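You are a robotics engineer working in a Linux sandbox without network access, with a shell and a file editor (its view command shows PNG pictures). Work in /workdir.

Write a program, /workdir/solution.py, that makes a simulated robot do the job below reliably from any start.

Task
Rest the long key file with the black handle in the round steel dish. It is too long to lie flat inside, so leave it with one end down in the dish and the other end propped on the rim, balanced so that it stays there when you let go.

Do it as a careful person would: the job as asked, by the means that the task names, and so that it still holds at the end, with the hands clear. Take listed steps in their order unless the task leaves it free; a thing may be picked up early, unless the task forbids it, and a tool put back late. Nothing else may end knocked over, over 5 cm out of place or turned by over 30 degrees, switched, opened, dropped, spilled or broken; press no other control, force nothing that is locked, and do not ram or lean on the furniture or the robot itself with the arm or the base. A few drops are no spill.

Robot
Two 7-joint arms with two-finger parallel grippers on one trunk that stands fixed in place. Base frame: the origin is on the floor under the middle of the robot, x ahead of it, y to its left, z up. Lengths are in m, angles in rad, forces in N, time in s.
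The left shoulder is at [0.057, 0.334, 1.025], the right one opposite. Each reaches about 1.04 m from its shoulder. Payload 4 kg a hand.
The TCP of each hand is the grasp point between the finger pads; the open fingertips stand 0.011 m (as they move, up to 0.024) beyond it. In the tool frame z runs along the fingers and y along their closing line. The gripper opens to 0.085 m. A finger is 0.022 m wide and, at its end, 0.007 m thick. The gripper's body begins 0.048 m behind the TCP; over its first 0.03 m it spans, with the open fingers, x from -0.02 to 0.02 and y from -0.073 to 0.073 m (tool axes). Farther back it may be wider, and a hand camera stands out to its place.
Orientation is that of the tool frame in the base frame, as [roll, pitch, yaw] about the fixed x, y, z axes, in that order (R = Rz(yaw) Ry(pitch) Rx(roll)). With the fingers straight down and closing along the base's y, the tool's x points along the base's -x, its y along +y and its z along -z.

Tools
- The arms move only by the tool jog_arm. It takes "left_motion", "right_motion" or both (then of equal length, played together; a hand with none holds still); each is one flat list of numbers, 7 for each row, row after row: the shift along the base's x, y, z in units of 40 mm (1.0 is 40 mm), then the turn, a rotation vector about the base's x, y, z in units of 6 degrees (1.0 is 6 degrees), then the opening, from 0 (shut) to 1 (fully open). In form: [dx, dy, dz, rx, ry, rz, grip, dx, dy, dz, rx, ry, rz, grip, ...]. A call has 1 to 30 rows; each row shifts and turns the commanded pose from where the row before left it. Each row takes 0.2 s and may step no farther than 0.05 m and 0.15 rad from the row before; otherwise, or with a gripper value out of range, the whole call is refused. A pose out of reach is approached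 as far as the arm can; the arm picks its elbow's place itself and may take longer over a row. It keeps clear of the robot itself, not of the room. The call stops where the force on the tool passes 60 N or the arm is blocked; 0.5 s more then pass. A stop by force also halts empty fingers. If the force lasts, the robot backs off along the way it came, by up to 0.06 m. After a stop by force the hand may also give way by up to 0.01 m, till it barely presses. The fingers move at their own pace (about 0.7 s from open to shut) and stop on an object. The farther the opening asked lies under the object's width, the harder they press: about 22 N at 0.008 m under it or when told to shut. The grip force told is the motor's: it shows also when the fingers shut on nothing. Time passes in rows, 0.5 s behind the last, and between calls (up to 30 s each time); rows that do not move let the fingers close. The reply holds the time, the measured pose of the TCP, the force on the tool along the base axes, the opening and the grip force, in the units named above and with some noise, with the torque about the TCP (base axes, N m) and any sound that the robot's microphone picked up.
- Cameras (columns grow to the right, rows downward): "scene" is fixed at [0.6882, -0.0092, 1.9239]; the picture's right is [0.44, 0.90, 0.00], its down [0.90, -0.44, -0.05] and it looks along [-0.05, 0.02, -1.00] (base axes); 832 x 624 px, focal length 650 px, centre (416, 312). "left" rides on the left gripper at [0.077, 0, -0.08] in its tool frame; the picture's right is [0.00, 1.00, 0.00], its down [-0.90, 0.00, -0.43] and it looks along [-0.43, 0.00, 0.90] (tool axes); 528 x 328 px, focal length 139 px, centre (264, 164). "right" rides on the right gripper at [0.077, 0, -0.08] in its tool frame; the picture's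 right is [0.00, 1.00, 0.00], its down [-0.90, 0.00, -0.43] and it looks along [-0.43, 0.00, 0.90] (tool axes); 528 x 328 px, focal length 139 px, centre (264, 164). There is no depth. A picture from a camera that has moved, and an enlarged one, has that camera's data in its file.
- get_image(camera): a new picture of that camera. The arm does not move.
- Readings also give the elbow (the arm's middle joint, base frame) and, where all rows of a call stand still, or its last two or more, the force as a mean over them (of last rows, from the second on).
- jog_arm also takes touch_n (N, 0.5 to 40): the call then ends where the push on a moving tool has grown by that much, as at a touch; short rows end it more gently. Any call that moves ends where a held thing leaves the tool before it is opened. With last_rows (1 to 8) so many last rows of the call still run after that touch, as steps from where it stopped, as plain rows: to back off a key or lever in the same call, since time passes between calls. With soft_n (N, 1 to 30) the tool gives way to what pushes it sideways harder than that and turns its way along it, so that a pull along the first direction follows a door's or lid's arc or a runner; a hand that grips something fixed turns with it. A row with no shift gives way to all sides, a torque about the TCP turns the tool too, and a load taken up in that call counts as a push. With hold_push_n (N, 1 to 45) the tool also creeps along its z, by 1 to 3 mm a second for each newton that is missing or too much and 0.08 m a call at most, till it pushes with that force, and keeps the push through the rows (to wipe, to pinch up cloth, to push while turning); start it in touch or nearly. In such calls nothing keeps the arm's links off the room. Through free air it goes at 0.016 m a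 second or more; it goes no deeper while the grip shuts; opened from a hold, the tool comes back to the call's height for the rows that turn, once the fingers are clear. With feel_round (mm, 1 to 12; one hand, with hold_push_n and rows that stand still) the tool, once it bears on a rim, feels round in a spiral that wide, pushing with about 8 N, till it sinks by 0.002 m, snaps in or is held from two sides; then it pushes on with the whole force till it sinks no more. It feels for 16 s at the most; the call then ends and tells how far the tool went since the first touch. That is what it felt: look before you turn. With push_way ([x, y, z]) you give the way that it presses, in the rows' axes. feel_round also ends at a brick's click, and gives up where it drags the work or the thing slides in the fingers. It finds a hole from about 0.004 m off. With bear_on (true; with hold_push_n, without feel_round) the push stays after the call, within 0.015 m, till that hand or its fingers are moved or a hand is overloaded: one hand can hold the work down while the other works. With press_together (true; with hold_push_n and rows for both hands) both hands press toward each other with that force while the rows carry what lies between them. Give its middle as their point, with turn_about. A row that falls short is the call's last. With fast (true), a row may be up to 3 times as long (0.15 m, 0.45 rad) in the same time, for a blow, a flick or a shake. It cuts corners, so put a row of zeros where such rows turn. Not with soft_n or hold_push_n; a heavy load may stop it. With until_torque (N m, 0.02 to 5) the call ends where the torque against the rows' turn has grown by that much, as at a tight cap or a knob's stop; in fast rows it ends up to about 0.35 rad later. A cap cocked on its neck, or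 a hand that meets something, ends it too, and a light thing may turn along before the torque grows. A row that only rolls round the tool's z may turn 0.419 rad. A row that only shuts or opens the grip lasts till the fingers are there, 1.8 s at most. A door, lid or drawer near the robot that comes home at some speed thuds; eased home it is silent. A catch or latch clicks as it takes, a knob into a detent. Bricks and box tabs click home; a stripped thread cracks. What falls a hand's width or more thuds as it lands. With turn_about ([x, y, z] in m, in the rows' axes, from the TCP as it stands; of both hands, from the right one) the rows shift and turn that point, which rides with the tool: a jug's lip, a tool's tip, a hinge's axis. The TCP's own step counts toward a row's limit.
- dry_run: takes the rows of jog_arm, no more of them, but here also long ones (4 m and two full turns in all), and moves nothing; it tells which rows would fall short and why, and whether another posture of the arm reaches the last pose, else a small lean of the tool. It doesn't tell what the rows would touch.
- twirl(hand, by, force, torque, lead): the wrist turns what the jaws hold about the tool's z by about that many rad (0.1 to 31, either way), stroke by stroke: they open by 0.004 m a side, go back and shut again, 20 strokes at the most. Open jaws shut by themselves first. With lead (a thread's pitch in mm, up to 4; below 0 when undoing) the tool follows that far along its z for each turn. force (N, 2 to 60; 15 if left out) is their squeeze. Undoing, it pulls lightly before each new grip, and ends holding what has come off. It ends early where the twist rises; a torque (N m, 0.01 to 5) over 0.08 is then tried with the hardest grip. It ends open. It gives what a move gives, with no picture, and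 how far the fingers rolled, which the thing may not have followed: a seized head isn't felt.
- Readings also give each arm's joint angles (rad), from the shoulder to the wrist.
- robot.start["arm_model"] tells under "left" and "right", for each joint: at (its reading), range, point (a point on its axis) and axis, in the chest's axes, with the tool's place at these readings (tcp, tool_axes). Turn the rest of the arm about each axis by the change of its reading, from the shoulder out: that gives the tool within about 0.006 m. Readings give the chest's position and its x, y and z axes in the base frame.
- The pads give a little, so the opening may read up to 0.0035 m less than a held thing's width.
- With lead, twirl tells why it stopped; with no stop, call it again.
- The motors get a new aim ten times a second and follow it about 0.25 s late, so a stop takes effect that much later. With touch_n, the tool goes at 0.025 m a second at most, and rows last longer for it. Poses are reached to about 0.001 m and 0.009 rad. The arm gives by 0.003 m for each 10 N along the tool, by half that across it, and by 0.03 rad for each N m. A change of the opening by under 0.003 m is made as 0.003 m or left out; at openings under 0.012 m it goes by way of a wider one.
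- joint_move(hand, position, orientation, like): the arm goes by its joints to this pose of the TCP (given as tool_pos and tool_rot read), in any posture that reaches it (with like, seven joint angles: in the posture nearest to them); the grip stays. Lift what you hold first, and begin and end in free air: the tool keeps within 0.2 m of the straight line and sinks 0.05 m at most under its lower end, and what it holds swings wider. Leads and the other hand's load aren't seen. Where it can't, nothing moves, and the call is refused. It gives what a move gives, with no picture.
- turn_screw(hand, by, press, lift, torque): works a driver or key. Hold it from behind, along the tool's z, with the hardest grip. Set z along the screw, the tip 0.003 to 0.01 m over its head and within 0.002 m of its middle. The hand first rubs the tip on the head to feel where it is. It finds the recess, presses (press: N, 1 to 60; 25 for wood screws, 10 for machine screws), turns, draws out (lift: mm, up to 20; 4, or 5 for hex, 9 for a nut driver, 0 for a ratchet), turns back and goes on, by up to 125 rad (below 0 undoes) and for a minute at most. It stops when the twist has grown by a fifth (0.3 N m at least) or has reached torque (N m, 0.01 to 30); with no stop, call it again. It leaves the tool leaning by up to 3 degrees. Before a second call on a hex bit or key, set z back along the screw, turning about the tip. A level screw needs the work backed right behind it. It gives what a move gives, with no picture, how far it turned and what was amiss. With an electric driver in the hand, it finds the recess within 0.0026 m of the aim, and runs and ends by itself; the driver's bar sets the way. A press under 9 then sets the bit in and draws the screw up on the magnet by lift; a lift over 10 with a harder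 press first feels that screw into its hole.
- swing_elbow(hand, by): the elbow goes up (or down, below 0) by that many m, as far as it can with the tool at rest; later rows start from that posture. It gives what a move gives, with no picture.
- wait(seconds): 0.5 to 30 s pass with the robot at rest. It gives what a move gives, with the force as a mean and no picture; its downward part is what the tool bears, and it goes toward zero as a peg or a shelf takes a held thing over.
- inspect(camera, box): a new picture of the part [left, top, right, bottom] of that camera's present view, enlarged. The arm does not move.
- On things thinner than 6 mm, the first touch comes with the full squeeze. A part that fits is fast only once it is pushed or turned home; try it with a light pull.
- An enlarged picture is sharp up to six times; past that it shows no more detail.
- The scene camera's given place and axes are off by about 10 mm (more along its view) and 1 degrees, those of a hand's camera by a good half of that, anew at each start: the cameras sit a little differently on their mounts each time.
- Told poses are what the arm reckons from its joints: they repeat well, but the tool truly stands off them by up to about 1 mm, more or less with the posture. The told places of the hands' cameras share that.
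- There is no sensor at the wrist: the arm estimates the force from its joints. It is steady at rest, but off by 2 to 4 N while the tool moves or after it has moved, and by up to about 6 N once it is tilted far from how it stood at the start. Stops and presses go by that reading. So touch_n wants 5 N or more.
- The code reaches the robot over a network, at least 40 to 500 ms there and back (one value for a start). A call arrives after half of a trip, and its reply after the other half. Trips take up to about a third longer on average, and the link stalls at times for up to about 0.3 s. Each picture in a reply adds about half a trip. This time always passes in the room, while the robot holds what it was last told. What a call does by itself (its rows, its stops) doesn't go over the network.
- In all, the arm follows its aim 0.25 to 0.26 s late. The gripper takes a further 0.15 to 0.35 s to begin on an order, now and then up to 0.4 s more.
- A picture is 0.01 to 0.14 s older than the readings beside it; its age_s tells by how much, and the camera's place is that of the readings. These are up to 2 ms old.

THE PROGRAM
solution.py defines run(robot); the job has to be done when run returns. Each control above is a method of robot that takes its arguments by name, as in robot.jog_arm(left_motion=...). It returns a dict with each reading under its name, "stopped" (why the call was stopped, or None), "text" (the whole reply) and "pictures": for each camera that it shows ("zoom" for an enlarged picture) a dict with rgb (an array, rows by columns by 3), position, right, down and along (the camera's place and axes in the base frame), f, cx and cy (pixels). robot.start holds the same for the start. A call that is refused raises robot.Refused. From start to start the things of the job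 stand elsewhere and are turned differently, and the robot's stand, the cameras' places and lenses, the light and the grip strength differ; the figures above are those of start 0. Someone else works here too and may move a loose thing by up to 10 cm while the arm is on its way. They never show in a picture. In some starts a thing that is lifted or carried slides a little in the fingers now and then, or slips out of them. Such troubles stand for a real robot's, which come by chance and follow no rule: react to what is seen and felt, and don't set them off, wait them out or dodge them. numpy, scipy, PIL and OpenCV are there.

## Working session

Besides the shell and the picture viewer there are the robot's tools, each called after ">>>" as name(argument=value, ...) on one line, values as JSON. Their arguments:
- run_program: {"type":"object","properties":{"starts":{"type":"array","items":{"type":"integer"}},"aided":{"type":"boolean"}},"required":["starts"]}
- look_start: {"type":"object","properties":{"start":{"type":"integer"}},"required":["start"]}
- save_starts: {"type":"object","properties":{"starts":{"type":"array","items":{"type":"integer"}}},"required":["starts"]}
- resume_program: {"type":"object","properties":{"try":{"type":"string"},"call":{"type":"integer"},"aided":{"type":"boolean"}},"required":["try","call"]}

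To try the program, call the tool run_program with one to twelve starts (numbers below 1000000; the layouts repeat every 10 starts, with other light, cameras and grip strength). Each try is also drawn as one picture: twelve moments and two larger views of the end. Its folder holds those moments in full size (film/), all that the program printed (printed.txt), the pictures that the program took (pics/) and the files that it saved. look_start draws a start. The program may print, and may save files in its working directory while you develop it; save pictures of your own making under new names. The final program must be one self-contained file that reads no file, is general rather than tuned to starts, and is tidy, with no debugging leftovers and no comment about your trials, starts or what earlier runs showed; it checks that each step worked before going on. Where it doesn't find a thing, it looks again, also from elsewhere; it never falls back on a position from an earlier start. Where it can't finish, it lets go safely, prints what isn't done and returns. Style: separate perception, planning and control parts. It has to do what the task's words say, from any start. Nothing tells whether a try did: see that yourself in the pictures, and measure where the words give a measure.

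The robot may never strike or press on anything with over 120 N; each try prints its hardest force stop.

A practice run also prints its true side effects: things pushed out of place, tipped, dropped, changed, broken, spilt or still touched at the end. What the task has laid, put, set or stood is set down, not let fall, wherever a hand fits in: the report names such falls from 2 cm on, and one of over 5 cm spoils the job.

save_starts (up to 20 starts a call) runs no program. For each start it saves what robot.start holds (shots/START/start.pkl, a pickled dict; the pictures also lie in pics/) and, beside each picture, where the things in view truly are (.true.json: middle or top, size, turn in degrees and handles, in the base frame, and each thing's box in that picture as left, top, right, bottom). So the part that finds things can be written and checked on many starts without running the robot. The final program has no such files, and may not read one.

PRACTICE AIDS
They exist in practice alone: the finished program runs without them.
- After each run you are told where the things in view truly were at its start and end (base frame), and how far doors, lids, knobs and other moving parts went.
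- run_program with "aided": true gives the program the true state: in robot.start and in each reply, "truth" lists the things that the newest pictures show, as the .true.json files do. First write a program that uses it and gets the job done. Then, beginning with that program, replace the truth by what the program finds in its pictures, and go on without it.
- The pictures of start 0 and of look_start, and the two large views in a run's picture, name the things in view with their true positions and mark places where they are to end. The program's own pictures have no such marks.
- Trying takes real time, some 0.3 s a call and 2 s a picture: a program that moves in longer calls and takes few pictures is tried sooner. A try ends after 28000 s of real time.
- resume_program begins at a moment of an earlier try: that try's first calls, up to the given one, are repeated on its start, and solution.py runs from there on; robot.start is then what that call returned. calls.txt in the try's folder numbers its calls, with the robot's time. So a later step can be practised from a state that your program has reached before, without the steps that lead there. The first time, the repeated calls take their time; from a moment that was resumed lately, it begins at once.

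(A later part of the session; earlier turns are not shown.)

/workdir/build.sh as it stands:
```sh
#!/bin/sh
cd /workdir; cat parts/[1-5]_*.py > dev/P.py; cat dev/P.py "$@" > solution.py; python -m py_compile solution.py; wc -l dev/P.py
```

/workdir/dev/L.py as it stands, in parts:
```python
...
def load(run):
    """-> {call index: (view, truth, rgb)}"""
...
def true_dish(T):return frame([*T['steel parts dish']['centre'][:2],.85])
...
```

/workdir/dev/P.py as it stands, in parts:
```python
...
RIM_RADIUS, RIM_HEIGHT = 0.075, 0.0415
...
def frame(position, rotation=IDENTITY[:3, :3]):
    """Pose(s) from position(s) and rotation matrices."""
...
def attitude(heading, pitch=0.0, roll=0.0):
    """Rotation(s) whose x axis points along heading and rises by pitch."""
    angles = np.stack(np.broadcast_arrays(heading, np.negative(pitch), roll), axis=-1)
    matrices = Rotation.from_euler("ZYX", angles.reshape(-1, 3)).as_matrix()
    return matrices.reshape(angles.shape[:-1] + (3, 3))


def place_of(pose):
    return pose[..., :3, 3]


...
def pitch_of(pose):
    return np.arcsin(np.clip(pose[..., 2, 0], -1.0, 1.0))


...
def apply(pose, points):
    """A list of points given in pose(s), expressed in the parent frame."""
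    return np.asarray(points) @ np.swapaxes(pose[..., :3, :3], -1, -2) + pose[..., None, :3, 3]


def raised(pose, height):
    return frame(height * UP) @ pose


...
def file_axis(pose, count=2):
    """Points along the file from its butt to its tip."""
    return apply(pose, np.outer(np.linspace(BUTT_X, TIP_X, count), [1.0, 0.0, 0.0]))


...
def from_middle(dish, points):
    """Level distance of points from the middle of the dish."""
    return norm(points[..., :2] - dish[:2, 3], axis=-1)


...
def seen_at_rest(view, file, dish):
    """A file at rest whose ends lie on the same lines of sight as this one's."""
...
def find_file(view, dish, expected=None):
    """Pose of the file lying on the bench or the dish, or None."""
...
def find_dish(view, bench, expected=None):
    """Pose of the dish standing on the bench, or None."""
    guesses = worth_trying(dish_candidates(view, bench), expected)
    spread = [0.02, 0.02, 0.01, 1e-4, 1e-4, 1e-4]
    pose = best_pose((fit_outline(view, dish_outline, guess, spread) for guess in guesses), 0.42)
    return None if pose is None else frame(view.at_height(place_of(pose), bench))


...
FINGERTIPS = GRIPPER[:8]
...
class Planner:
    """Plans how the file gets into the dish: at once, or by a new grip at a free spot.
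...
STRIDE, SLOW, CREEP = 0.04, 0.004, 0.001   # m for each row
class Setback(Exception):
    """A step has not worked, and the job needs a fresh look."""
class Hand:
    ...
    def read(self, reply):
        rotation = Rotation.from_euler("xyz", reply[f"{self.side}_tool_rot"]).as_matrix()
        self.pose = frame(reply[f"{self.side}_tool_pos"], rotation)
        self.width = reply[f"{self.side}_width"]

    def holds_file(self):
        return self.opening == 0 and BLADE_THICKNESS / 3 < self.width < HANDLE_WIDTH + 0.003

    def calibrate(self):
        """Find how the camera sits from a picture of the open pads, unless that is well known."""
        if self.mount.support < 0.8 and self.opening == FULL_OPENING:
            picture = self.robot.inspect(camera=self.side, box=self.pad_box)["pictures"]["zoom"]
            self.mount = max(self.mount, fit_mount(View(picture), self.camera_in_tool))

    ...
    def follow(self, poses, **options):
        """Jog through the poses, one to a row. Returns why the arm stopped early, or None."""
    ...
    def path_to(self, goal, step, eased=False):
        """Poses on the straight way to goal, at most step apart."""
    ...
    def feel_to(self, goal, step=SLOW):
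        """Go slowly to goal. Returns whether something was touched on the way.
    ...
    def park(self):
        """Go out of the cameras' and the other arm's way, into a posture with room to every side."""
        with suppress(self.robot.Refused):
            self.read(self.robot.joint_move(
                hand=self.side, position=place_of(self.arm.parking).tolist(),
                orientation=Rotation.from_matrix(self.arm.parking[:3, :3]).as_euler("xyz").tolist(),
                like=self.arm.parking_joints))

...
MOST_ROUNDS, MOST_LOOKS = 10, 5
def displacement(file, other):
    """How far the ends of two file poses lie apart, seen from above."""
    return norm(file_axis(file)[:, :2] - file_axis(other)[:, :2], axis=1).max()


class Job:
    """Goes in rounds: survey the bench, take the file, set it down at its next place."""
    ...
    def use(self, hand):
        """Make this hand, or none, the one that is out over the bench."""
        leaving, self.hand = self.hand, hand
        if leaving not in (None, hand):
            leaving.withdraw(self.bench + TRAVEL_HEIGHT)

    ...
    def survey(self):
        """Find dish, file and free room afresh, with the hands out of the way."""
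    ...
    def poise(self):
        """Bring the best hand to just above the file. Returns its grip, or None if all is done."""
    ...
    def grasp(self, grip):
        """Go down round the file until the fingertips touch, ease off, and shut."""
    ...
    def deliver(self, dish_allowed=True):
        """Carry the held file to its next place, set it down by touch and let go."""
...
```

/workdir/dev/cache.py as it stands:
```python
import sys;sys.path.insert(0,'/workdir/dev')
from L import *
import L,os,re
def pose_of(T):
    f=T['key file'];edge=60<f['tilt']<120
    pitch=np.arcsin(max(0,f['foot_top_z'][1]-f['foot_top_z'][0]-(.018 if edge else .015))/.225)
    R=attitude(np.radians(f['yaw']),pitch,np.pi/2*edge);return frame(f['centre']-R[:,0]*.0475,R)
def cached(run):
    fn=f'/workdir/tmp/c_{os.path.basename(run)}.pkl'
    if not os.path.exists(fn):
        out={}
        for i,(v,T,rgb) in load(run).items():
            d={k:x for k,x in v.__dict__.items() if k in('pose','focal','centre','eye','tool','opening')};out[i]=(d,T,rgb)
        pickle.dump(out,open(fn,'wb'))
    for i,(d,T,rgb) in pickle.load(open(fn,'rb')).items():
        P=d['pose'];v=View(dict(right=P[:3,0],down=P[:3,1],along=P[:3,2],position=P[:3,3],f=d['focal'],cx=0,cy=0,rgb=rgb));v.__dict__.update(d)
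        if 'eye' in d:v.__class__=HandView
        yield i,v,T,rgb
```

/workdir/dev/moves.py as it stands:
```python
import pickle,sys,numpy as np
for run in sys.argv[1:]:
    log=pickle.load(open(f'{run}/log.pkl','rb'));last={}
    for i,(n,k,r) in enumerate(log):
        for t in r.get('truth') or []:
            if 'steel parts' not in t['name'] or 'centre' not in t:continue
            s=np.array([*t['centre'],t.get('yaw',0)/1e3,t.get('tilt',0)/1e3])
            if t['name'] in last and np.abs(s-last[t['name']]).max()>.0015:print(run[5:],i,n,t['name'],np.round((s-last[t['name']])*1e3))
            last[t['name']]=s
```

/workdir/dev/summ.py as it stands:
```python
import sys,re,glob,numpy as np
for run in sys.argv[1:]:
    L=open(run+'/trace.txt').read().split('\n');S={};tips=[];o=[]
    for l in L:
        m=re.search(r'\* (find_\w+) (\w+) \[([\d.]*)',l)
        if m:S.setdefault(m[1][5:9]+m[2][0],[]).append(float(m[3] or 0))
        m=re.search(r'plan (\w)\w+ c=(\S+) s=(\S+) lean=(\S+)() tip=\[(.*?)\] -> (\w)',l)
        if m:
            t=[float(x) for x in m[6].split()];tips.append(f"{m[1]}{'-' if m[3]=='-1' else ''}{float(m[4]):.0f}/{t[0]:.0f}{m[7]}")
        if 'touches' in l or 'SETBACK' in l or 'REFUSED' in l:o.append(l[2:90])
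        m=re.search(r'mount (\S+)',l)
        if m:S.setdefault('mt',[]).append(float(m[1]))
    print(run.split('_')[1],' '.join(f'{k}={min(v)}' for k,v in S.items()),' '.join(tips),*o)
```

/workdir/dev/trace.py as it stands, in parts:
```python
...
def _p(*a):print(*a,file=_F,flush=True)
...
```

```bash
cd /workdir && python dev/summ.py runs/013* | cut -c1-220; sed -n '/^21 /,/^25 /p' runs/012_start23/trace.txt | cut -c1-150
```

```text
start100 mt=0.95 dishV=0.96 fileV=0.96 fileH=0.91 heldH=0.79 dishH=0.79 l-20/0s l0/0s l2/0s r20/0D r20/0D r21/-2D touches [851.1] shift [ 0. 26.  0.]
start101 mt=0.93 dishV=0.94 fileV=0.94 fileH=0.96 heldH=0.87 dishH=0.82 l10/0D l10/0D l12/-0D touches [851.5] shift [-12.   2.   0.]
start102 mt=0.96 dishV=0.95 fileV=0.94 fileH=0.96 heldH=0.82 dishH=0.63 r20/0D r10/0D r11/0D touches [850.7] shift [-18.  -6.   0.]
start103 mt=0.96 dishV=0.94 fileV=0.97 fileH=0.97 heldH=0.85 dishH=0.71 l10/0D l10/0D l10/-1D touches [850.6] shift [-2. -8.  0.]
start104 mt=0.7 dishV=0.94 fileV=0.91 fileH=0.9 heldH=0.72 dishH=0.8 l-10/0s l-10/0s l-6/0s r10/0D r10/0D r11/1D touches [850.3] shift [-10.  -8.   0.]
start105 mt=0.74 dishV=0.96 fileV=0.97 fileH=0.98 heldH=0.86 dishH=0.73 r30/0D r30/-15D r30/-15D r31/-14D touches [850.1] shift [ 0. 30.  0.]
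start106 mt=0.96 dishV=0.95 fileV=0.95 fileH=0.97 heldH=0.82 dishH=0.62 l30/0D l30/0D l31/-0D touches [850.] shift [-6.  6.  0.]
start107 mt=0.95 dishV=0.96 fileV=0.96 fileH=0.88 heldH=0.77 dishH=0.71 l-20/-15s l-20/-15s l-15/-14s r20/0D r20/0D r21/-2D touches [850.1] shift [-10.  22.   0.]
start108 mt=0.95 dishV=0.94 fileV=0.93 fileH=0.97 heldH=0.85 dishH=0.8 r10/0D r10/0D r11/-1D touches [850.7] shift [ 8. -4.  0.]
start109 mt=0.94 dishV=0.98 fileV=0.97 fileH=0.98 heldH=0.85 dishH=0.72 l10/0D l20/0D l21/0D touches [850.6] shift [14.  6.  0.]
start110 mt=0.96 dishV=0.97 fileV=0.95 fileH=0.88 heldH=0.76 dishH=0.71 l0/0s l0/0s l2/-0s r20/0D r20/0D r21/-0D touches [850.6] shift [12. 28.  0.]
start111 mt=0.95 dishV=0.93 fileV=0.95 fileH=0.97 heldH=0.84 dishH=0.77 l10/0D l10/0D l11/-1D touches [850.4] shift [22. -4.  0.]
21   jog l 1  t 54.9 [0.5991, -0.0707, 0.9201] w 0.018 26.4 F [1.1, 1.5, -0.8] q [ 0.3  1.1 -0.9  0.7  0.6  1.5  1. ] 
* STAGED DROP 0.02604375122449122 0.013195515371075245 -106.30311932504564
22   jog l 6  t 57.7 [0.5989, -0.0708, 0.9199] w 0.0 20.9 F [0.6, 1.1, -1.4] q [ 0.3  1.1 -0.9  0.7  0.6  1.5  1. ] 
23   jog l 1  t 58.7 [0.599, -0.0707, 0.945] w 0.0 21.0 F [-0.6, 0.9, -1.6] q [ 0.3  1.1 -0.9  0.7  0.6  1.5  1. ] 
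* SETBACK the file has slipped out of the fingers
24   jog l 3  t 60.5 [0.5991, -0.0705, 0.9453] w 0.0341 0.1 F [-0.9, 1.0, -1.8] q [ 0.3  1.1 -0.9  0.7  0.6  1.5  1. ] 
25   jog l 2  t 61.6 [0.5988, -0.0704, 0.9908] w 0.0341 0.1 F [1.2, 1.7, -1.8] q [ 0.4  1.  -0.9  0.5  0.6  1.6  1.1] 
```

View /workdir/runs/013_start107/film.png

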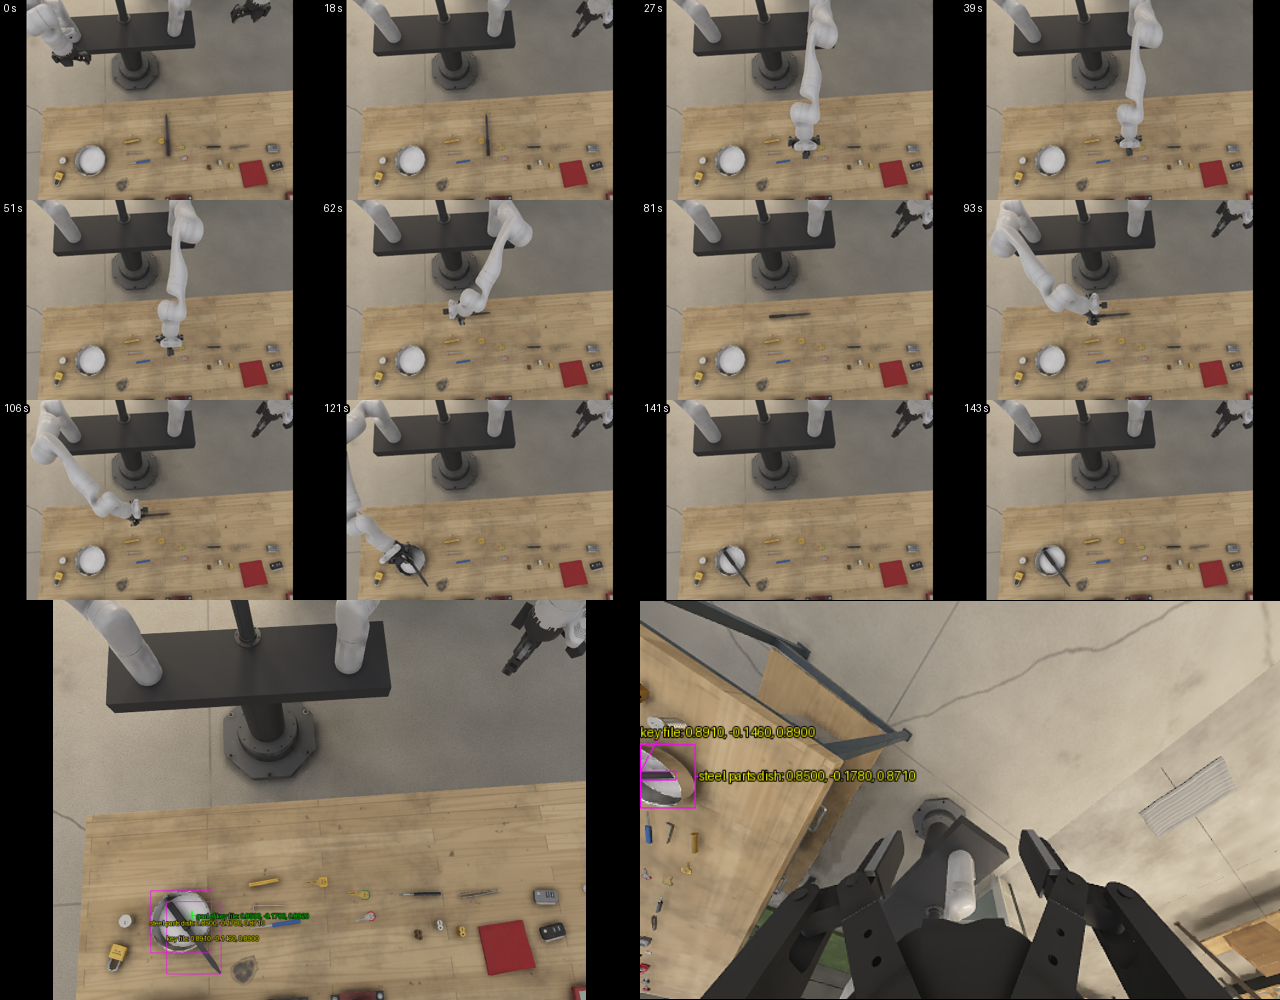

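```bash
cd /workdir && cat > dev/inject3.py <<'E'


# ---- staged wrong beliefs (development only) ----
_R=[];_done=set()
def _once(tag,p=1.):
    if tag in _done:return False
    _done.add(tag);return _R[0].random()<p
def _moved(pose,lo=.05,hi=.1,turn=.5):
    a=_R[0].uniform(-np.pi,np.pi);r=_R[0].uniform(lo,hi)
    return frame(place_of(pose)+[r*np.cos(a),r*np.sin(a),0],attitude(_R[0].uniform(-turn,turn))@pose[:3,:3])
_ji=Job.__init__
def _i(s,robot):
    _R.append(np.random.default_rng(int(robot.start['pictures']['scene']['rgb'][:9].sum())));_ji(s,robot)
Job.__init__=_i
_se=Job.search
def _s(s,name,find,first):
    if _once('blind'+name,.35):
        _p('* STAGED blind to',name);return _se(s,name,lambda v:find(v) if isinstance(v,HandView) else None,first)
    return _se(s,name,find,first)
Job.search=_s
_po=Job.poise
def _q(s):
    if _once('file',.7):_p('* STAGED file moved');s.file=_moved(s.file)
    g=_po(s)
    if g is not None and _once('late',.4):
        f=_moved(s.file,.012,.03,.1);_p('* STAGED late move',place_of(inv(f)@s.file)*1e3);s.file=f
    return g
Job.poise=_q
_de=Job.deliver
def _d(s,dish_allowed=True):
    if _once('pivot',.6):
        h=s.hand;a=_R[0].uniform(.15,.4)*(-1 if pitch_of(h.pose)>.3 else 1);sl=_R[0].uniform(-.015,.015);_p('* STAGED pivot',np.degrees(a),sl)
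        c=frame([0,0,.018]);h.follow(h.path_to(raised(h.pose@c@frame([0,0,0],attitude(0,-a))@inv(c),.003*(a>0)),.001));s.in_hand=s.in_hand@frame([sl,0,0])
    return _de(s,dish_allowed)
Job.deliver=_d
_fh=Planner.for_held_file;_pl=Job.planner
def _pp(s,file):
    if s.hand and s.hand.holds_file() and s.hand.pose[:3,0]@file[:3,0]>0 and _once('dish',.8):
        d=_moved(s.dish,.07,.1,0);_p('* STAGED dish moved',(place_of(s.dish)-place_of(d))*1e3);s.dish=d
    return _pl(s,file)
Job.planner=_pp
E
./build.sh dev/trace.py dev/inject3.py; sed -i "s/if 'touches' in l or/if 'touches' in l or 'STAGED' in l or/" dev/summ.py
```

```text
1158 dev/P.py
```

>>> run_program(starts=[30,31,32,33,34,45,46,37,48,39], aided=true)

```text
start 30: the program ran to its end; ended at 132 s after 55 calls; force stops 0; side effects: none; picture: runs/014_start30/film.png
truly, at the start (base frame, m): key file middle [0.734, 0.301, 0.857], turned 92.0 degrees; steel parts dish middle [0.846, -0.142, 0.871], turned -50.0 degrees
truly, at the end (base frame, m): key file middle [0.872, -0.097, 0.89], turned 60.0 degrees; steel parts dish middle [0.846, -0.142, 0.871], turned -50.0 degrees
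truly, parts that move: main bench cells drawer slides from 0 (shut) to 320 (open) mm: 0 at the start, 0 to 0 on the way, 0 at the end; rekeyable cylinder plug turns from 0 (shut) to 90 (open) degrees: 0 at the start, 0 to 0 on the way, 0 at the end; rekey set button slides from 0 (shut) to 3 (open) mm: -0 at the start, -0 to -0 on the way, -0 at the end; tweezers arm turns from 0 (shut) to 3 (open) degrees: -0 at the start, -0 to -0 on the way, -0 at the end; main bench picks drawer slides from 0 (shut) to 320 (open) mm: 0 at the start, 0 to 0 on the way, 0 at the end; practice cylinder plug turns from 0 (shut) to 90 (open) degrees: 0 at the start, 0 to 0 on the way, 0 at the end; ignition plug turns from 0 (shut) to 90 (open) degrees: 0 at the start, 0 to 0 on the way, 0 at the end
Done: the file rests with its handle in the dish and its blade on the rim.

start 31: the program ran to its end; ended at 78 s after 37 calls; force stops 0; side effects: none; picture: runs/014_start31/film.png
truly, at the start (base frame, m): key file middle [0.624, 0.425, 0.857], turned 103.0 degrees; steel parts dish middle [0.739, 0.002, 0.871], turned 5.0 degrees
truly, at the end (base frame, m): key file middle [0.77, -0.037, 0.89], turned -52.0 degrees; steel parts dish middle [0.739, 0.002, 0.871], turned 5.0 degrees
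truly, parts that move: main bench cells drawer slides from 0 (shut) to 320 (open) mm: 0 at the start, 0 to 0 on the way, 0 at the end; tweezers arm turns from 0 (shut) to 3 (open) degrees: -0 at the start, -0 to -0 on the way, -0 at the end; main bench car blanks drawer slides from 0 (shut) to 320 (open) mm: 0 at the start, 0 to 0 on the way, 0 at the end; main bench picks drawer slides from 0 (shut) to 320 (open) mm: 0 at the start, 0 to 0 on the way, 0 at the end; practice cylinder plug turns from 0 (shut) to 90 (open) degrees: 0 at the start, 0 to 0 on the way, 0 at the end; ignition plug turns from 0 (shut) to 90 (open) degrees: 0 at the start, 0 to 0 on the way, 0 at the end; rekey set button slides from 0 (shut) to 3 (open) mm: -0 at the start, -0 to -0 on the way, -0 at the end
Done: the file rests with its handle in the dish and its blade on the rim.

start 32: the program ran to its end; ended at 102 s after 43 calls; force stops 0; side effects: none; picture: runs/014_start32/film.png
truly, at the start (base frame, m): key file middle [0.661, 0.113, 0.857], turned 6.0 degrees; steel parts dish middle [0.705, -0.307, 0.871], turned 49.0 degrees; pinning tweezers middle [0.837, 0.599, 0.853], turned -86.0 degrees
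truly, at the end (base frame, m): key file middle [0.749, -0.333, 0.89], turned -31.0 degrees; steel parts dish middle [0.705, -0.307, 0.871], turned 49.0 degrees
truly, parts that move: tweezers arm turns from 0 (shut) to 3 (open) degrees: -0 at the start, -0 to -0 on the way, -0 at the end; main bench cells drawer slides from 0 (shut) to 320 (open) mm: 0 at the start, 0 to 0 on the way, 0 at the end; main bench car blanks drawer slides from 0 (shut) to 320 (open) mm: 0 at the start, 0 to 0 on the way, 0 at the end; main bench picks drawer slides from 0 (shut) to 320 (open) mm: 0 at the start, 0 to 0 on the way, 0 at the end; ignition plug turns from 0 (shut) to 90 (open) degrees: 0 at the start, 0 to 0 on the way, 0 at the end
Done: the file rests with its handle in the dish and its blade on the rim.

start 33: the program ran to its end; ended at 129 s after 58 calls; force stops 0; side effects: none; picture: runs/014_start33/film.png
truly, at the start (base frame, m): key file middle [0.63, 0.253, 0.857], turned 107.0 degrees; steel parts dish middle [0.672, -0.127, 0.871], turned 110.0 degrees; plug follower middle [0.688, 0.03, 0.856], turned -84.0 degrees
truly, at the end (base frame, m): key file middle [0.692, -0.079, 0.89], turned 67.0 degrees; steel parts dish middle [0.672, -0.127, 0.871], turned 110.0 degrees
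truly, parts that move: main bench cells drawer slides from 0 (shut) to 320 (open) mm: 0 at the start, 0 to 0 on the way, 0 at the end; tweezers arm turns from 0 (shut) to 3 (open) degrees: -0 at the start, -0 to -0 on the way, -0 at the end; rekey set button slides from 0 (shut) to 3 (open) mm: -0 at the start, -0 to -0 on the way, -0 at the end; main bench picks drawer slides from 0 (shut) to 320 (open) mm: 0 at the start, 0 to 0 on the way, 0 at the end
Done: the file rests with its handle in the dish and its blade on the rim.

start 34: the program ran to its end; ended at 124 s after 57 calls; force stops 0; side effects: none; picture: runs/014_start34/film.png
truly, at the start (base frame, m): key file middle [0.652, 0.282, 0.857], turned -156.0 degrees; steel parts dish middle [0.76, -0.211, 0.871], turned -2.0 degrees
truly, at the end (base frame, m): key file middle [0.786, -0.167, 0.89], turned 60.0 degrees; steel parts dish middle [0.76, -0.211, 0.871], turned -2.0 degrees
truly, parts that move: main bench cells drawer slides from 0 (shut) to 320 (open) mm: 0 at the start, 0 to 0 on the way, 0 at the end; main bench car blanks drawer slides from 0 (shut) to 320 (open) mm: 0 at the start, 0 to 0 on the way, 0 at the end; tweezers arm turns from 0 (shut) to 3 (open) degrees: -0 at the start, -0 to -0 on the way, -0 at the end; main bench picks drawer slides from 0 (shut) to 320 (open) mm: 0 at the start, 0 to 0 on the way, 0 at the end
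Done: the file rests with its handle in the dish and its blade on the rim.

start 45: the program ran to its end; ended at 80 s after 39 calls; force stops 0; side effects: none; picture: runs/014_start45/film.png
truly, at the start (base frame, m): key file middle [0.712, 0.287, 0.857], turned 38.0 degrees; steel parts dish middle [0.708, -0.33, 0.871], turned -167.0 degrees
truly, at the end (base frame, m): key file middle [0.744, -0.366, 0.89], turned -45.0 degrees; steel parts dish middle [0.708, -0.33, 0.871], turned -167.0 degrees
truly, parts that move: main bench cells drawer slides from 0 (shut) to 320 (open) mm: 0 at the start, 0 to 0 on the way, 0 at the end; tweezers arm turns from 0 (shut) to 3 (open) degrees: -0 at the start, -0 to -0 on the way, -0 at the end; main bench picks drawer slides from 0 (shut) to 320 (open) mm: 0 at the start, 0 to 0 on the way, 0 at the end
Done: the file rests with its handle in the dish and its blade on the rim.

start 46: the program ran to its end; ended at 83 s after 40 calls; force stops 0; side effects: none; picture: runs/014_start46/film.png
truly, at the start (base frame, m): key file middle [0.668, 0.021, 0.857], turned -69.0 degrees; steel parts dish middle [0.631, -0.349, 0.871], turned 152.0 degrees
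truly, at the end (base frame, m): key file middle [0.67, -0.379, 0.89], turned -37.0 degrees; steel parts dish middle [0.631, -0.349, 0.871], turned 152.0 degrees
truly, parts that move: tweezers arm turns from 0 (shut) to 3 (open) degrees: -0 at the start, -0 to -0 on the way, -0 at the end; main bench cells drawer slides from 0 (shut) to 320 (open) mm: 0 at the start, 0 to 0 on the way, 0 at the end; main bench car blanks drawer slides from 0 (shut) to 320 (open) mm: 0 at the start, 0 to 0 on the way, 0 at the end; main bench picks drawer slides from 0 (shut) to 320 (open) mm: 0 at the start, 0 to 0 on the way, 0 at the end
Done: the file rests with its handle in the dish and its blade on the rim.

start 37: the program ran to its end; ended at 131 s after 66 calls; force stops 0; side effects: none; picture: runs/014_start37/film.png
truly, at the start (base frame, m): key file middle [0.747, 0.22, 0.857], turned 178.0 degrees; steel parts dish middle [0.85, -0.178, 0.871], turned -130.0 degrees
truly, at the end (base frame, m): key file middle [0.89, -0.146, 0.89], turned 38.0 degrees; steel parts dish middle [0.85, -0.178, 0.871], turned -130.0 degrees
truly, parts that move: tweezers arm turns from 0 (shut) to 3 (open) degrees: -0 at the start, -0 to -0 on the way, -0 at the end; main bench cells drawer slides from 0 (shut) to 320 (open) mm: 0 at the start, 0 to 0 on the way, 0 at the end; main bench car blanks drawer slides from 0 (shut) to 320 (open) mm: 0 at the start, 0 to 0 on the way, 0 at the end; practice cylinder plug turns from 0 (shut) to 90 (open) degrees: 0 at the start, 0 to 0 on the way, 0 at the end; main bench picks drawer slides from 0 (shut) to 320 (open) mm: 0 at the start, 0 to 0 on the way, 0 at the end; ignition plug turns from 0 (shut) to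 90 (open) degrees: 0 at the start, 0 to 0 on the way, 0 at the end
Done: the file rests with its handle in the dish and its blade on the rim.

start 48: the program ran to its end; ended at 100 s after 49 calls; force stops 0; side effects: none; picture: runs/014_start48/film.png
truly, at the start (base frame, m): key file middle [0.559, 0.116, 0.857], turned 102.0 degrees; steel parts dish middle [0.776, -0.148, 0.871], turned 26.0 degrees
truly, at the end (base frame, m): key file middle [0.82, -0.173, 0.89], turned -30.0 degrees; steel parts dish middle [0.776, -0.148, 0.871], turned 26.0 degrees
truly, parts that move: main bench cells drawer slides from 0 (shut) to 320 (open) mm: 0 at the start, 0 to 0 on the way, 0 at the end; main bench car blanks drawer slides from 0 (shut) to 320 (open) mm: 0 at the start, 0 to 0 on the way, 0 at the end; tweezers arm turns from 0 (shut) to 3 (open) degrees: -0 at the start, -0 to -0 on the way, -0 at the end; grey flip key shank turns from 0 (shut) to 180 (open) degrees: 0 at the start, 0 to 0 on the way, 0 at the end; main bench picks drawer slides from 0 (shut) to 320 (open) mm: 0 at the start, 0 to 0 on the way, 0 at the end; ignition plug turns from 0 (shut) to 90 (open) degrees: 0 at the start, 0 to 0 on the way, 0 at the end
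Done: the file rests with its handle in the dish and its blade on the rim.

start 39: the program ran to its end; ended at 90 s after 38 calls; force stops 0; side effects: none; picture: runs/014_start39/film.png
truly, at the start (base frame, m): key file middle [0.723, 0.175, 0.857], turned 42.0 degrees; steel parts dish middle [0.691, -0.142, 0.871], turned -62.0 degrees
truly, at the end (base frame, m): key file middle [0.727, -0.105, 0.89], turned 45.0 degrees; steel parts dish middle [0.691, -0.142, 0.871], turned -62.0 degrees
truly, parts that move: main bench cells drawer slides from 0 (shut) to 320 (open) mm: 0 at the start, 0 to 0 on the way, 0 at the end; main bench picks drawer slides from 0 (shut) to 320 (open) mm: 0 at the start, 0 to 0 on the way, 0 at the end
Done: the file rests with its handle in the dish and its blade on the rim.
```

```bash
cd /workdir && python dev/summ.py runs/014* | sed 's/STAGED//g; s/\([0-9]\.[0-9][0-9][0-9]\)[0-9]*/\1/g' | cut -c1-330; grep -h 'find_held' runs/014*/trace.txt | sed 's/.*HandView//; s/ true.*\] \(-\?[0-9.]* [0-9]*\) \[.*/ \1/' | awk '{gsub(/[\[\],]/," ")}1' | awk '{printf "%s p=%s/%s e=%s,%s,%s | ", $1,$(NF-6),$NF,$(NF-4),$(NF-3),$(NF-2)}' | fold -w 220; python dev/moves.py runs/014* | head
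```

```text
start30 mt=0.96 dishV=0.95 fileV=0.95 fileH=0.89 heldH=0.77 dishH=0.73 l0/0s l0/0s l6/0s r40/0D r40/0D r41/-1D  pivot 12.597 0.007  dish moved [ 60.2 -70.3   0. ] touches [849.9] shift [-10. -22.   0.]
start31 mt=0.95 dishH=0.65 fileV=0.93 fileH=0.96 heldH=0.85 dishV=0.94 l10/0D l10/0D l11/11D l11/10D  blind to dish  late move [-12.3   5.1   0.1]  dish moved [ 69.4 -29.8   0. ] touches [850.4] shift [-18.  -4.   0.]
start32 mt=0.95 dishH=0.22 fileV=0.95 fileH=0.93 heldH=0.86 dishV=0.98 r20/0D r10/0D r20/0D r20/1D  blind to dish  pivot 17.049 -0.013  dish moved [94.6 24.1  0. ] touches [850.5] shift [-10. -14.   0.]
start33 mt=0.93 dishV=0.97 fileV=0.9 fileH=0.82 heldH=0.81 dishH=0.77 l-20/0s l10/0D l10/0D l10/0D l11/-0s r10/0D r10/0D r11/1D  file moved  dish moved [-73.1  44.7   0. ] touches [850.1] shift [-8. 18.  0.]
start34 mt=0.94 dishV=0.95 fileV=0.92 fileH=0.91 heldH=0.81 dishH=0.73 l-10/0s l-10/0s l-18/-3s r10/0D r10/0D r11/0D  pivot 21.667 -0.007 touches [849.8] shift [ -6. -10.   0.]
start37 mt=0.74 dishV=0.86 fileH=0.84 heldH=0.8 fileV=0.97 dishH=0.66 l-20/-15s l-20/-15s l-17/-31s r20/0D r20/0D r20/-1D r20/-1D  blind to file  late move [18.5 -5.9  0. ]  pivot -10.524 0.009  dish moved [-19.8  68.4   0. ] touches [850.6] shift [4. 2. 0.]
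start39 mt=0.94 dishV=0.96 fileV=0.92 fileH=0.93 heldH=0.81 dishH=0.65 r30/0D r20/-15D r20/-15D r20/-15D r13/-16D r12/-16D  file moved  pivot -11.416 0.004  dish moved [-64.3  67.6   0. ] touches [849.9] shift [-8.  8.  0.]
start45 mt=0.76 dishV=0.96 fileV=0.92 fileH=0.97 heldH=0.89 dishH=0.78 l20/0s l30/-15D l30/-15D l30/-15D l24/-16D l27/-16D  file moved  pivot -12.973 -0.005  dish moved [71.5 -8.9  0. ] touches [850.] shift [-12.  14.   0.]
start46 mt=0.94 dishV=0.86 fileH=0.97 heldH=0.79 dishH=0.72 fileV=0.97 l30/0D l30/0D l30/0D l30/0D l30/-1D l30/-1D  blind to file  file moved  dish moved [65.6 25.2  0. ] touches [850.5] shift [22. -8.  0.]
start48 mt=0.95 dishH=0.0 fileH=0.61 heldH=0.78 dishV=0.97 fileV=0.94 r10/0D r10/0D r10/0D r10/0D r24/2D  blind to dish  blind to file  file moved  pivot 22.088 -0.000  dish moved [-81.8  49.2   0. ] touches [851.] shift [-16.  10.   0.]
0.88 p=7.3/8 e=0.2,0.1,-0.9 | 0.9 p=-0.9/0 e=0.1,-1.2,-3.3 | 0.9 p=0.8/1 e=-1.,-1.4,-2. | 0.89 p=-1.2/0 e=0.7,-0.3,0.4 | 0.85 p=13.6/14 e=0.4,-1.4,2.1 | 0.77 p=12.6/14 e=0.3,-0.5,1.4 | 0.92 p=-0.4/0 e=0.1,1.1,-0.3 | 0.92
 p=13.6/14 e=0.6,1.5,0.6 | 0.92 p=13.5/14 e=1.8,1.,1. | 0.87 p=13.9/15 e=0.7,0.,-0.3 | 0.85 p=13.6/15 e=1.,-0.1,-0.4 | 0.97 p=7.6/8 e=-0.2,-0.1,0.6 | 0.9 p=13.5/14 e=-0.7,-0.2,1. | 0.89 p=13.5/14 e=-0.5,0.2,0.5 | 0.91 p=
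14./15 e=-0.2,0.,0.4 | 0.86 p=13.6/14 e=-0.7,-0.3,0.9 | 0.9 p=-1./0 e=0.1,-0.3,-0.4 | 0.89 p=0.3/1 e=0.3,-0.1,-0.5 | 0.89 p=1.2/1 e=-0.1,-0.8,-0.1 | 0.89 p=-1.2/0 e=-0.5,-0.5,-1.8 | 0.84 p=14./15 e=-0.5,0.1,-2.7 | 0.81 p
=14.5/15 e=-0.7,0.3,-2.7 | 0.82 p=-14./4 e=-1.9,-0.1,-9.4 | 0.81 p=1.4/10 e=0.2,2.5,-8.4 | 0.82 p=2.4/9 e=-0.3,2.3,-6.6 | 0.89 p=-0.7/0 e=-0.4,-0.7,0.7 | 0.91 p=13.6/14 e=-0.4,-0.7,-0.2 | 0.84 p=13.5/14 e=-0.1,-0.1,-0.4 
| 0.84 p=6.8/10 e=1.4,-0.2,-0.4 | 0.84 p=-0.2/4 e=0.3,-0.2,-0.5 | 0.8 p=-0.9/4 e=-0.3,-0.8,-1.4 | 0.92 p=-0.5/0 e=1.3,0.2,0.5 | 0.86 p=14.4/15 e=0.8,-0.9,-0.2 | 0.86 p=14.5/15 e=0.7,-0.8,0.9 | 0.83 p=13.9/14 e=0.5,-1.3,1
.9 | 0.84 p=13.6/14 e=1.,-1.2,1.3 | 0.88 p=-4.2/3 e=0.4,-0.3,-1.1 | 0.89 p=15.2/15 e=0.6,-0.8,3.8 | 0.89 p=14./15 e=1.1,-0.3,0.2 | 0.85 p=13.5/14 e=0.2,-0.,-0.1 | 0.81 p=14.5/15 e=0.5,-0.8,-0.3 | 0.95 p=-7.2/6 e=-0.1,-0.
7,-0.2 | 0.94 p=10.3/11 e=-0.4,-0.7,0.1 | 0.93 p=10.3/11 e=-1.1,-0.8,0.6 | 0.93 p=14./15 e=-1.5,-0.2,-0.1 | 0.89 p=14./15 e=-1.4,-0.3,0.4 | 0.9 p=-0.5/0 e=0.8,-0.7,0.7 | 0.92 p=13.9/14 e=0.2,0.,2.1 | 0.92 p=13.9/14 e=0.3
,0.1,1.8 | 0.9 p=13.7/14 e=0.7,0.,1.8 | 0.79 p=13.9/14 e=0.3,-0.2,1.7 | 0.93 p=7.7/8 e=1.,-0.5,2.4 | 0.78 p=14./15 e=0.7,-0.6,2.5 | 0.79 p=14./15 e=0.5,-1.2,2. | 0.79 p=14.6/15 e=0.6,-0.9,2.9 | 
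```

```bash
cd /workdir && cat > tmp/e4.py <<'E'
import sys;sys.path.insert(0,'dev')
from cache import *
from multiprocessing import Pool
cv2.setNumThreads(1)
def job(run):
    o=[];dz=[]
    for i,v,T,rgb in cached(run):
        if isinstance(v,HandView) and v.opening>.03 and 'key file' in T and 'steel parts dish' in T:
            d=true_dish(T);g=from_middle(d,file_axis(pose_of(T),9)).min()
            if .15<g<.3 and v.pose[2,3]<1.1:
                r=find_dish(v,.85,frame([.004,.004,0])@d);o.append((round(g*1e3),None if r is None else round(norm(r[:2,3]-d[:2,3])*1e3)))
    log=pickle.load(open(run+'/log.pkl','rb'))
    F=lambda r:next((t for t in r.get('truth') or [] if t['name']=='key file'),None)
    for (n0,k0,r0),(n,k,r) in zip(log,log[1:]):
        for h in('left','right'):
            if n=='jog_arm' and .002<r0.get(h+'_width',1)<.02 and r[h+'_width']>.03 and F(r) and F(r0):dz.append(('D' if F(r)['centre'][2]>.88 else 's',round((F(r0)['centre'][2]-F(r)['centre'][2])*1e3)))
    return o,dz
R=Pool(2).map(job,sorted(glob.glob('runs/01[0124]_*')))
print(sorted(sum((r[0] for r in R),[]),key=lambda x:x[0]))
for k in 'Ds':print(k,sorted(z for r in R for c,z in r[1] if c==k))
E
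OMP_NUM_THREADS=1 python tmp/e4.py
```

```text
[(156, None), (156, None), (158, 1), (158, 2), (169, 1), (169, 1), (172, 0), (174, 1), (174, 1), (185, 1), (185, 1), (187, 2), (187, 3), (201, None), (201, None), (202, 0), (202, None), (203, None), (203, None), (203, None), (203, None), (247, None), (247, None), (247, 3), (247, None), (247, None), (247, None), (247, None), (247, None), (247, 3), (247, None), (247, None), (247, None), (247, None), (247, None), (247, None), (247, 4), (247, 2), (247, None), (247, None), (247, None), (273, None), (273, None), (273, None), (273, None), (273, None), (273, None), (273, None), (273, None), (273, None), (276, None), (276, None), (276, None), (276, None), (276, None), (277, None), (277, None), (291, None), (291, None), (291, None), (291, None), (292, None), (292, None), (294, None), (294, None)]
D [0, 0, 0, 0, 0, 0, 0, 0, 0, 0, 0, 0, 0, 1, 2, 3, 3, 4, 4, 5, 5, 6, 6, 6, 6, 7, 7, 7, 7, 8, 8, 8, 8, 8, 9, 9, 10]
s [0, 0, 0, 0, 0, 0, 1, 1, 1, 1, 1, 2, 2, 3, 3, 3, 4, 5, 9]
```

```bash
cd /workdir && python - <<'E'
import sys;sys.path.insert(0,'dev');from sub import sub
sub(4,'''            reply = self.robot.jog_arm(**options)
''','''            try:
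                reply = self.robot.jog_arm(**options)
            except self.robot.Refused as refusal:
                raise Setback(f"the {self.side} arm refused a move ({refusal})") from refusal
''')
sub(5,'''        """Update the lying file from a close view. Returns how far off it was."""
        if from_middle(self.dish, file_axis(self.file, 9)).min() < 2 * RIM_RADIUS:
            dish = find_dish(view, self.bench, self.dish)
            self.dish = self.dish if dish is None else dish
        file = find_file(view, self.dish, self.file)
        if file is None:
            raise Setback("the hand camera does not find the file")
        if self.touch_heights:
            file = seen_at_rest(view, file, self.dish)
        error, self.file = displacement(file, self.file), file
        return error
''','''        """Update the lying file, and a dish near it, from a close view. Returns the larger error."""
        old_file, old_dish = self.file, self.dish
        if from_middle(old_dish, file_axis(old_file, 9)).min() < NEARBY:
            dish = find_dish(view, self.bench, old_dish)
            self.dish = old_dish if dish is None else dish
        file = find_file(view, self.dish, old_file)
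        if file is None:
            raise Setback("the hand camera does not find the file")
        self.file = seen_at_rest(view, file, self.dish) if self.touch_heights else file
        return max(displacement(self.file, old_file), from_middle(self.dish, place_of(old_dish)))
''',
'''        if hand.holds_file():
            with suppress(Setback, self.robot.Refused):
                self.deliver(dish_allowed=False)
        if hand.holds_file():
            hand.feel_to(raised(hand.pose, self.bench - hand.pose[2, 3]), CREEP)
''','''        with suppress(Setback):
            if hand.holds_file():
                self.deliver(dish_allowed=False)
        with suppress(Setback):
            if hand.holds_file():
                hand.feel_to(raised(hand.pose, self.bench - hand.pose[2, 3]), CREEP)
''',
'except (Setback, self.robot.Refused) as setback','except Setback as setback',
'''    def perform(self):
        """Returns None when the job is done, or else what stood in the way."""
        for hand in self.hands.values():
            hand.calibrate()
            hand.park()
        trouble = None
        for rounds_left in reversed(range(MOST_ROUNDS)):
            try:
                self.survey()
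                grip = self.poise() if rounds_left and not self.done else None
                if self.done:
                    trouble = None
                    break
                if rounds_left:
                    self.grasp(grip)
                    self.deliver()
                    trouble = "it was not seen to stay there"
''','''    # The rounds

    def perform(self):
        """Returns None when the job is done, or else what stood in the way."""
        for hand in self.hands.values():
            hand.calibrate()
            hand.park()
        trouble = None
        for rounds_left in reversed(range(MOST_ROUNDS)):
            try:
                self.survey()
                grip = self.poise() if rounds_left and not self.done else None
                if self.done:
                    return None
                if grip is not None:
                    self.grasp(grip)
                    self.deliver()
                    trouble = "it was not seen to stay there"
''',
'''        self.use(None)
        return trouble
''','''        return trouble
''',
'''    trouble = Job(robot).perform()
''','''    job = Job(robot)
    trouble = job.perform()
    job.use(None)
''',
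'''        self.snags.append(apply(grasp, FINGERTIPS).mean(axis=0))
        doubt = 0.004 if self.touch_heights else 0.012
        if hand.feel_to(raised(grasp, 0.006)) or hand.feel_to(raised(grasp, -doubt), CREEP):
''','''        self.snags.append(apply(grasp, FINGERTIPS).mean(axis=0))   # until the grasp is proved
        overshoot = 0.004 if self.touch_heights else 0.012
        if hand.feel_to(raised(grasp, 0.006)) or hand.feel_to(raised(grasp, -overshoot), CREEP):
''')
sub(2,'place_of(expected)) < 0.2','place_of(expected)) < NEARBY',
'''CELL = 0.002
''','''NEARBY = 0.2   # how far from its expected place a thing is still looked for
CELL = 0.002
''')
E
./build.sh dev/trace.py; awk 'length>100{n++} length>106{print FILENAME":"FNR": "$0} END{print n}' parts/*.py; python -m pyflakes dev/P.py; python - <<'E'
import ast,re
s=open('/workdir/dev/P.py').read();t=ast.parse(s)
names={n.name for n in ast.walk(t) if isinstance(n,(ast.FunctionDef,ast.ClassDef))}|{n.id for n in ast.walk(t) if isinstance(n,ast.Name)}|{n.attr for n in ast.walk(t) if isinstance(n,ast.Attribute) and isinstance(n.ctx,ast.Store)}
print([n for n in names if len(re.findall(r'\b'+n+r'\b',s))<2])
E
```

```text
1164 dev/P.py
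parts/1_head.py:152:     return np.minimum(opening / 2 + np.interp(behind, [0, 0.025, 0.04, 0.085], [PAD_THICKNESS, 0.012, 0.031, 0.056]), 0.075)
parts/2_perception.py:385:         self.distances = {"edge": to_edge, "things": signed_distance(things), "tall": signed_distance(tall)}
parts/2_perception.py:401:             self.shift = np.append(np.subtract(np.unravel_index(match.argmax(), match.shape), reach) * CELL, 0)
parts/3_planning.py:187:         costs = costs.min(axis=1) + self.route_costs(targets, arm.turn(self.file @ grips, targets @ grips))
parts/5_job.py:45:         return Planner([hand.arm for hand in self.hands.values()], self.map, file, self.dish, self.regrasps)
parts/5_job.py:98:         transfer = self.planner(self.file).for_lying_file(near_map, self.snags, self.hand and self.hand.arm)
parts/5_job.py:157:         self.hand.move(self.tool_for(raised(file, self.bench + CARRY_HEIGHT - file_axis(file)[:, 2].min())))
parts/5_job.py:203:             transfer = self.planner(self.held_file).for_held_file(self.hand.arm, self.hand.pose, dish_allowed)
26
['reversed', 'Exception', 'run', 'bool']
python3.13: No module named pyflakes
```

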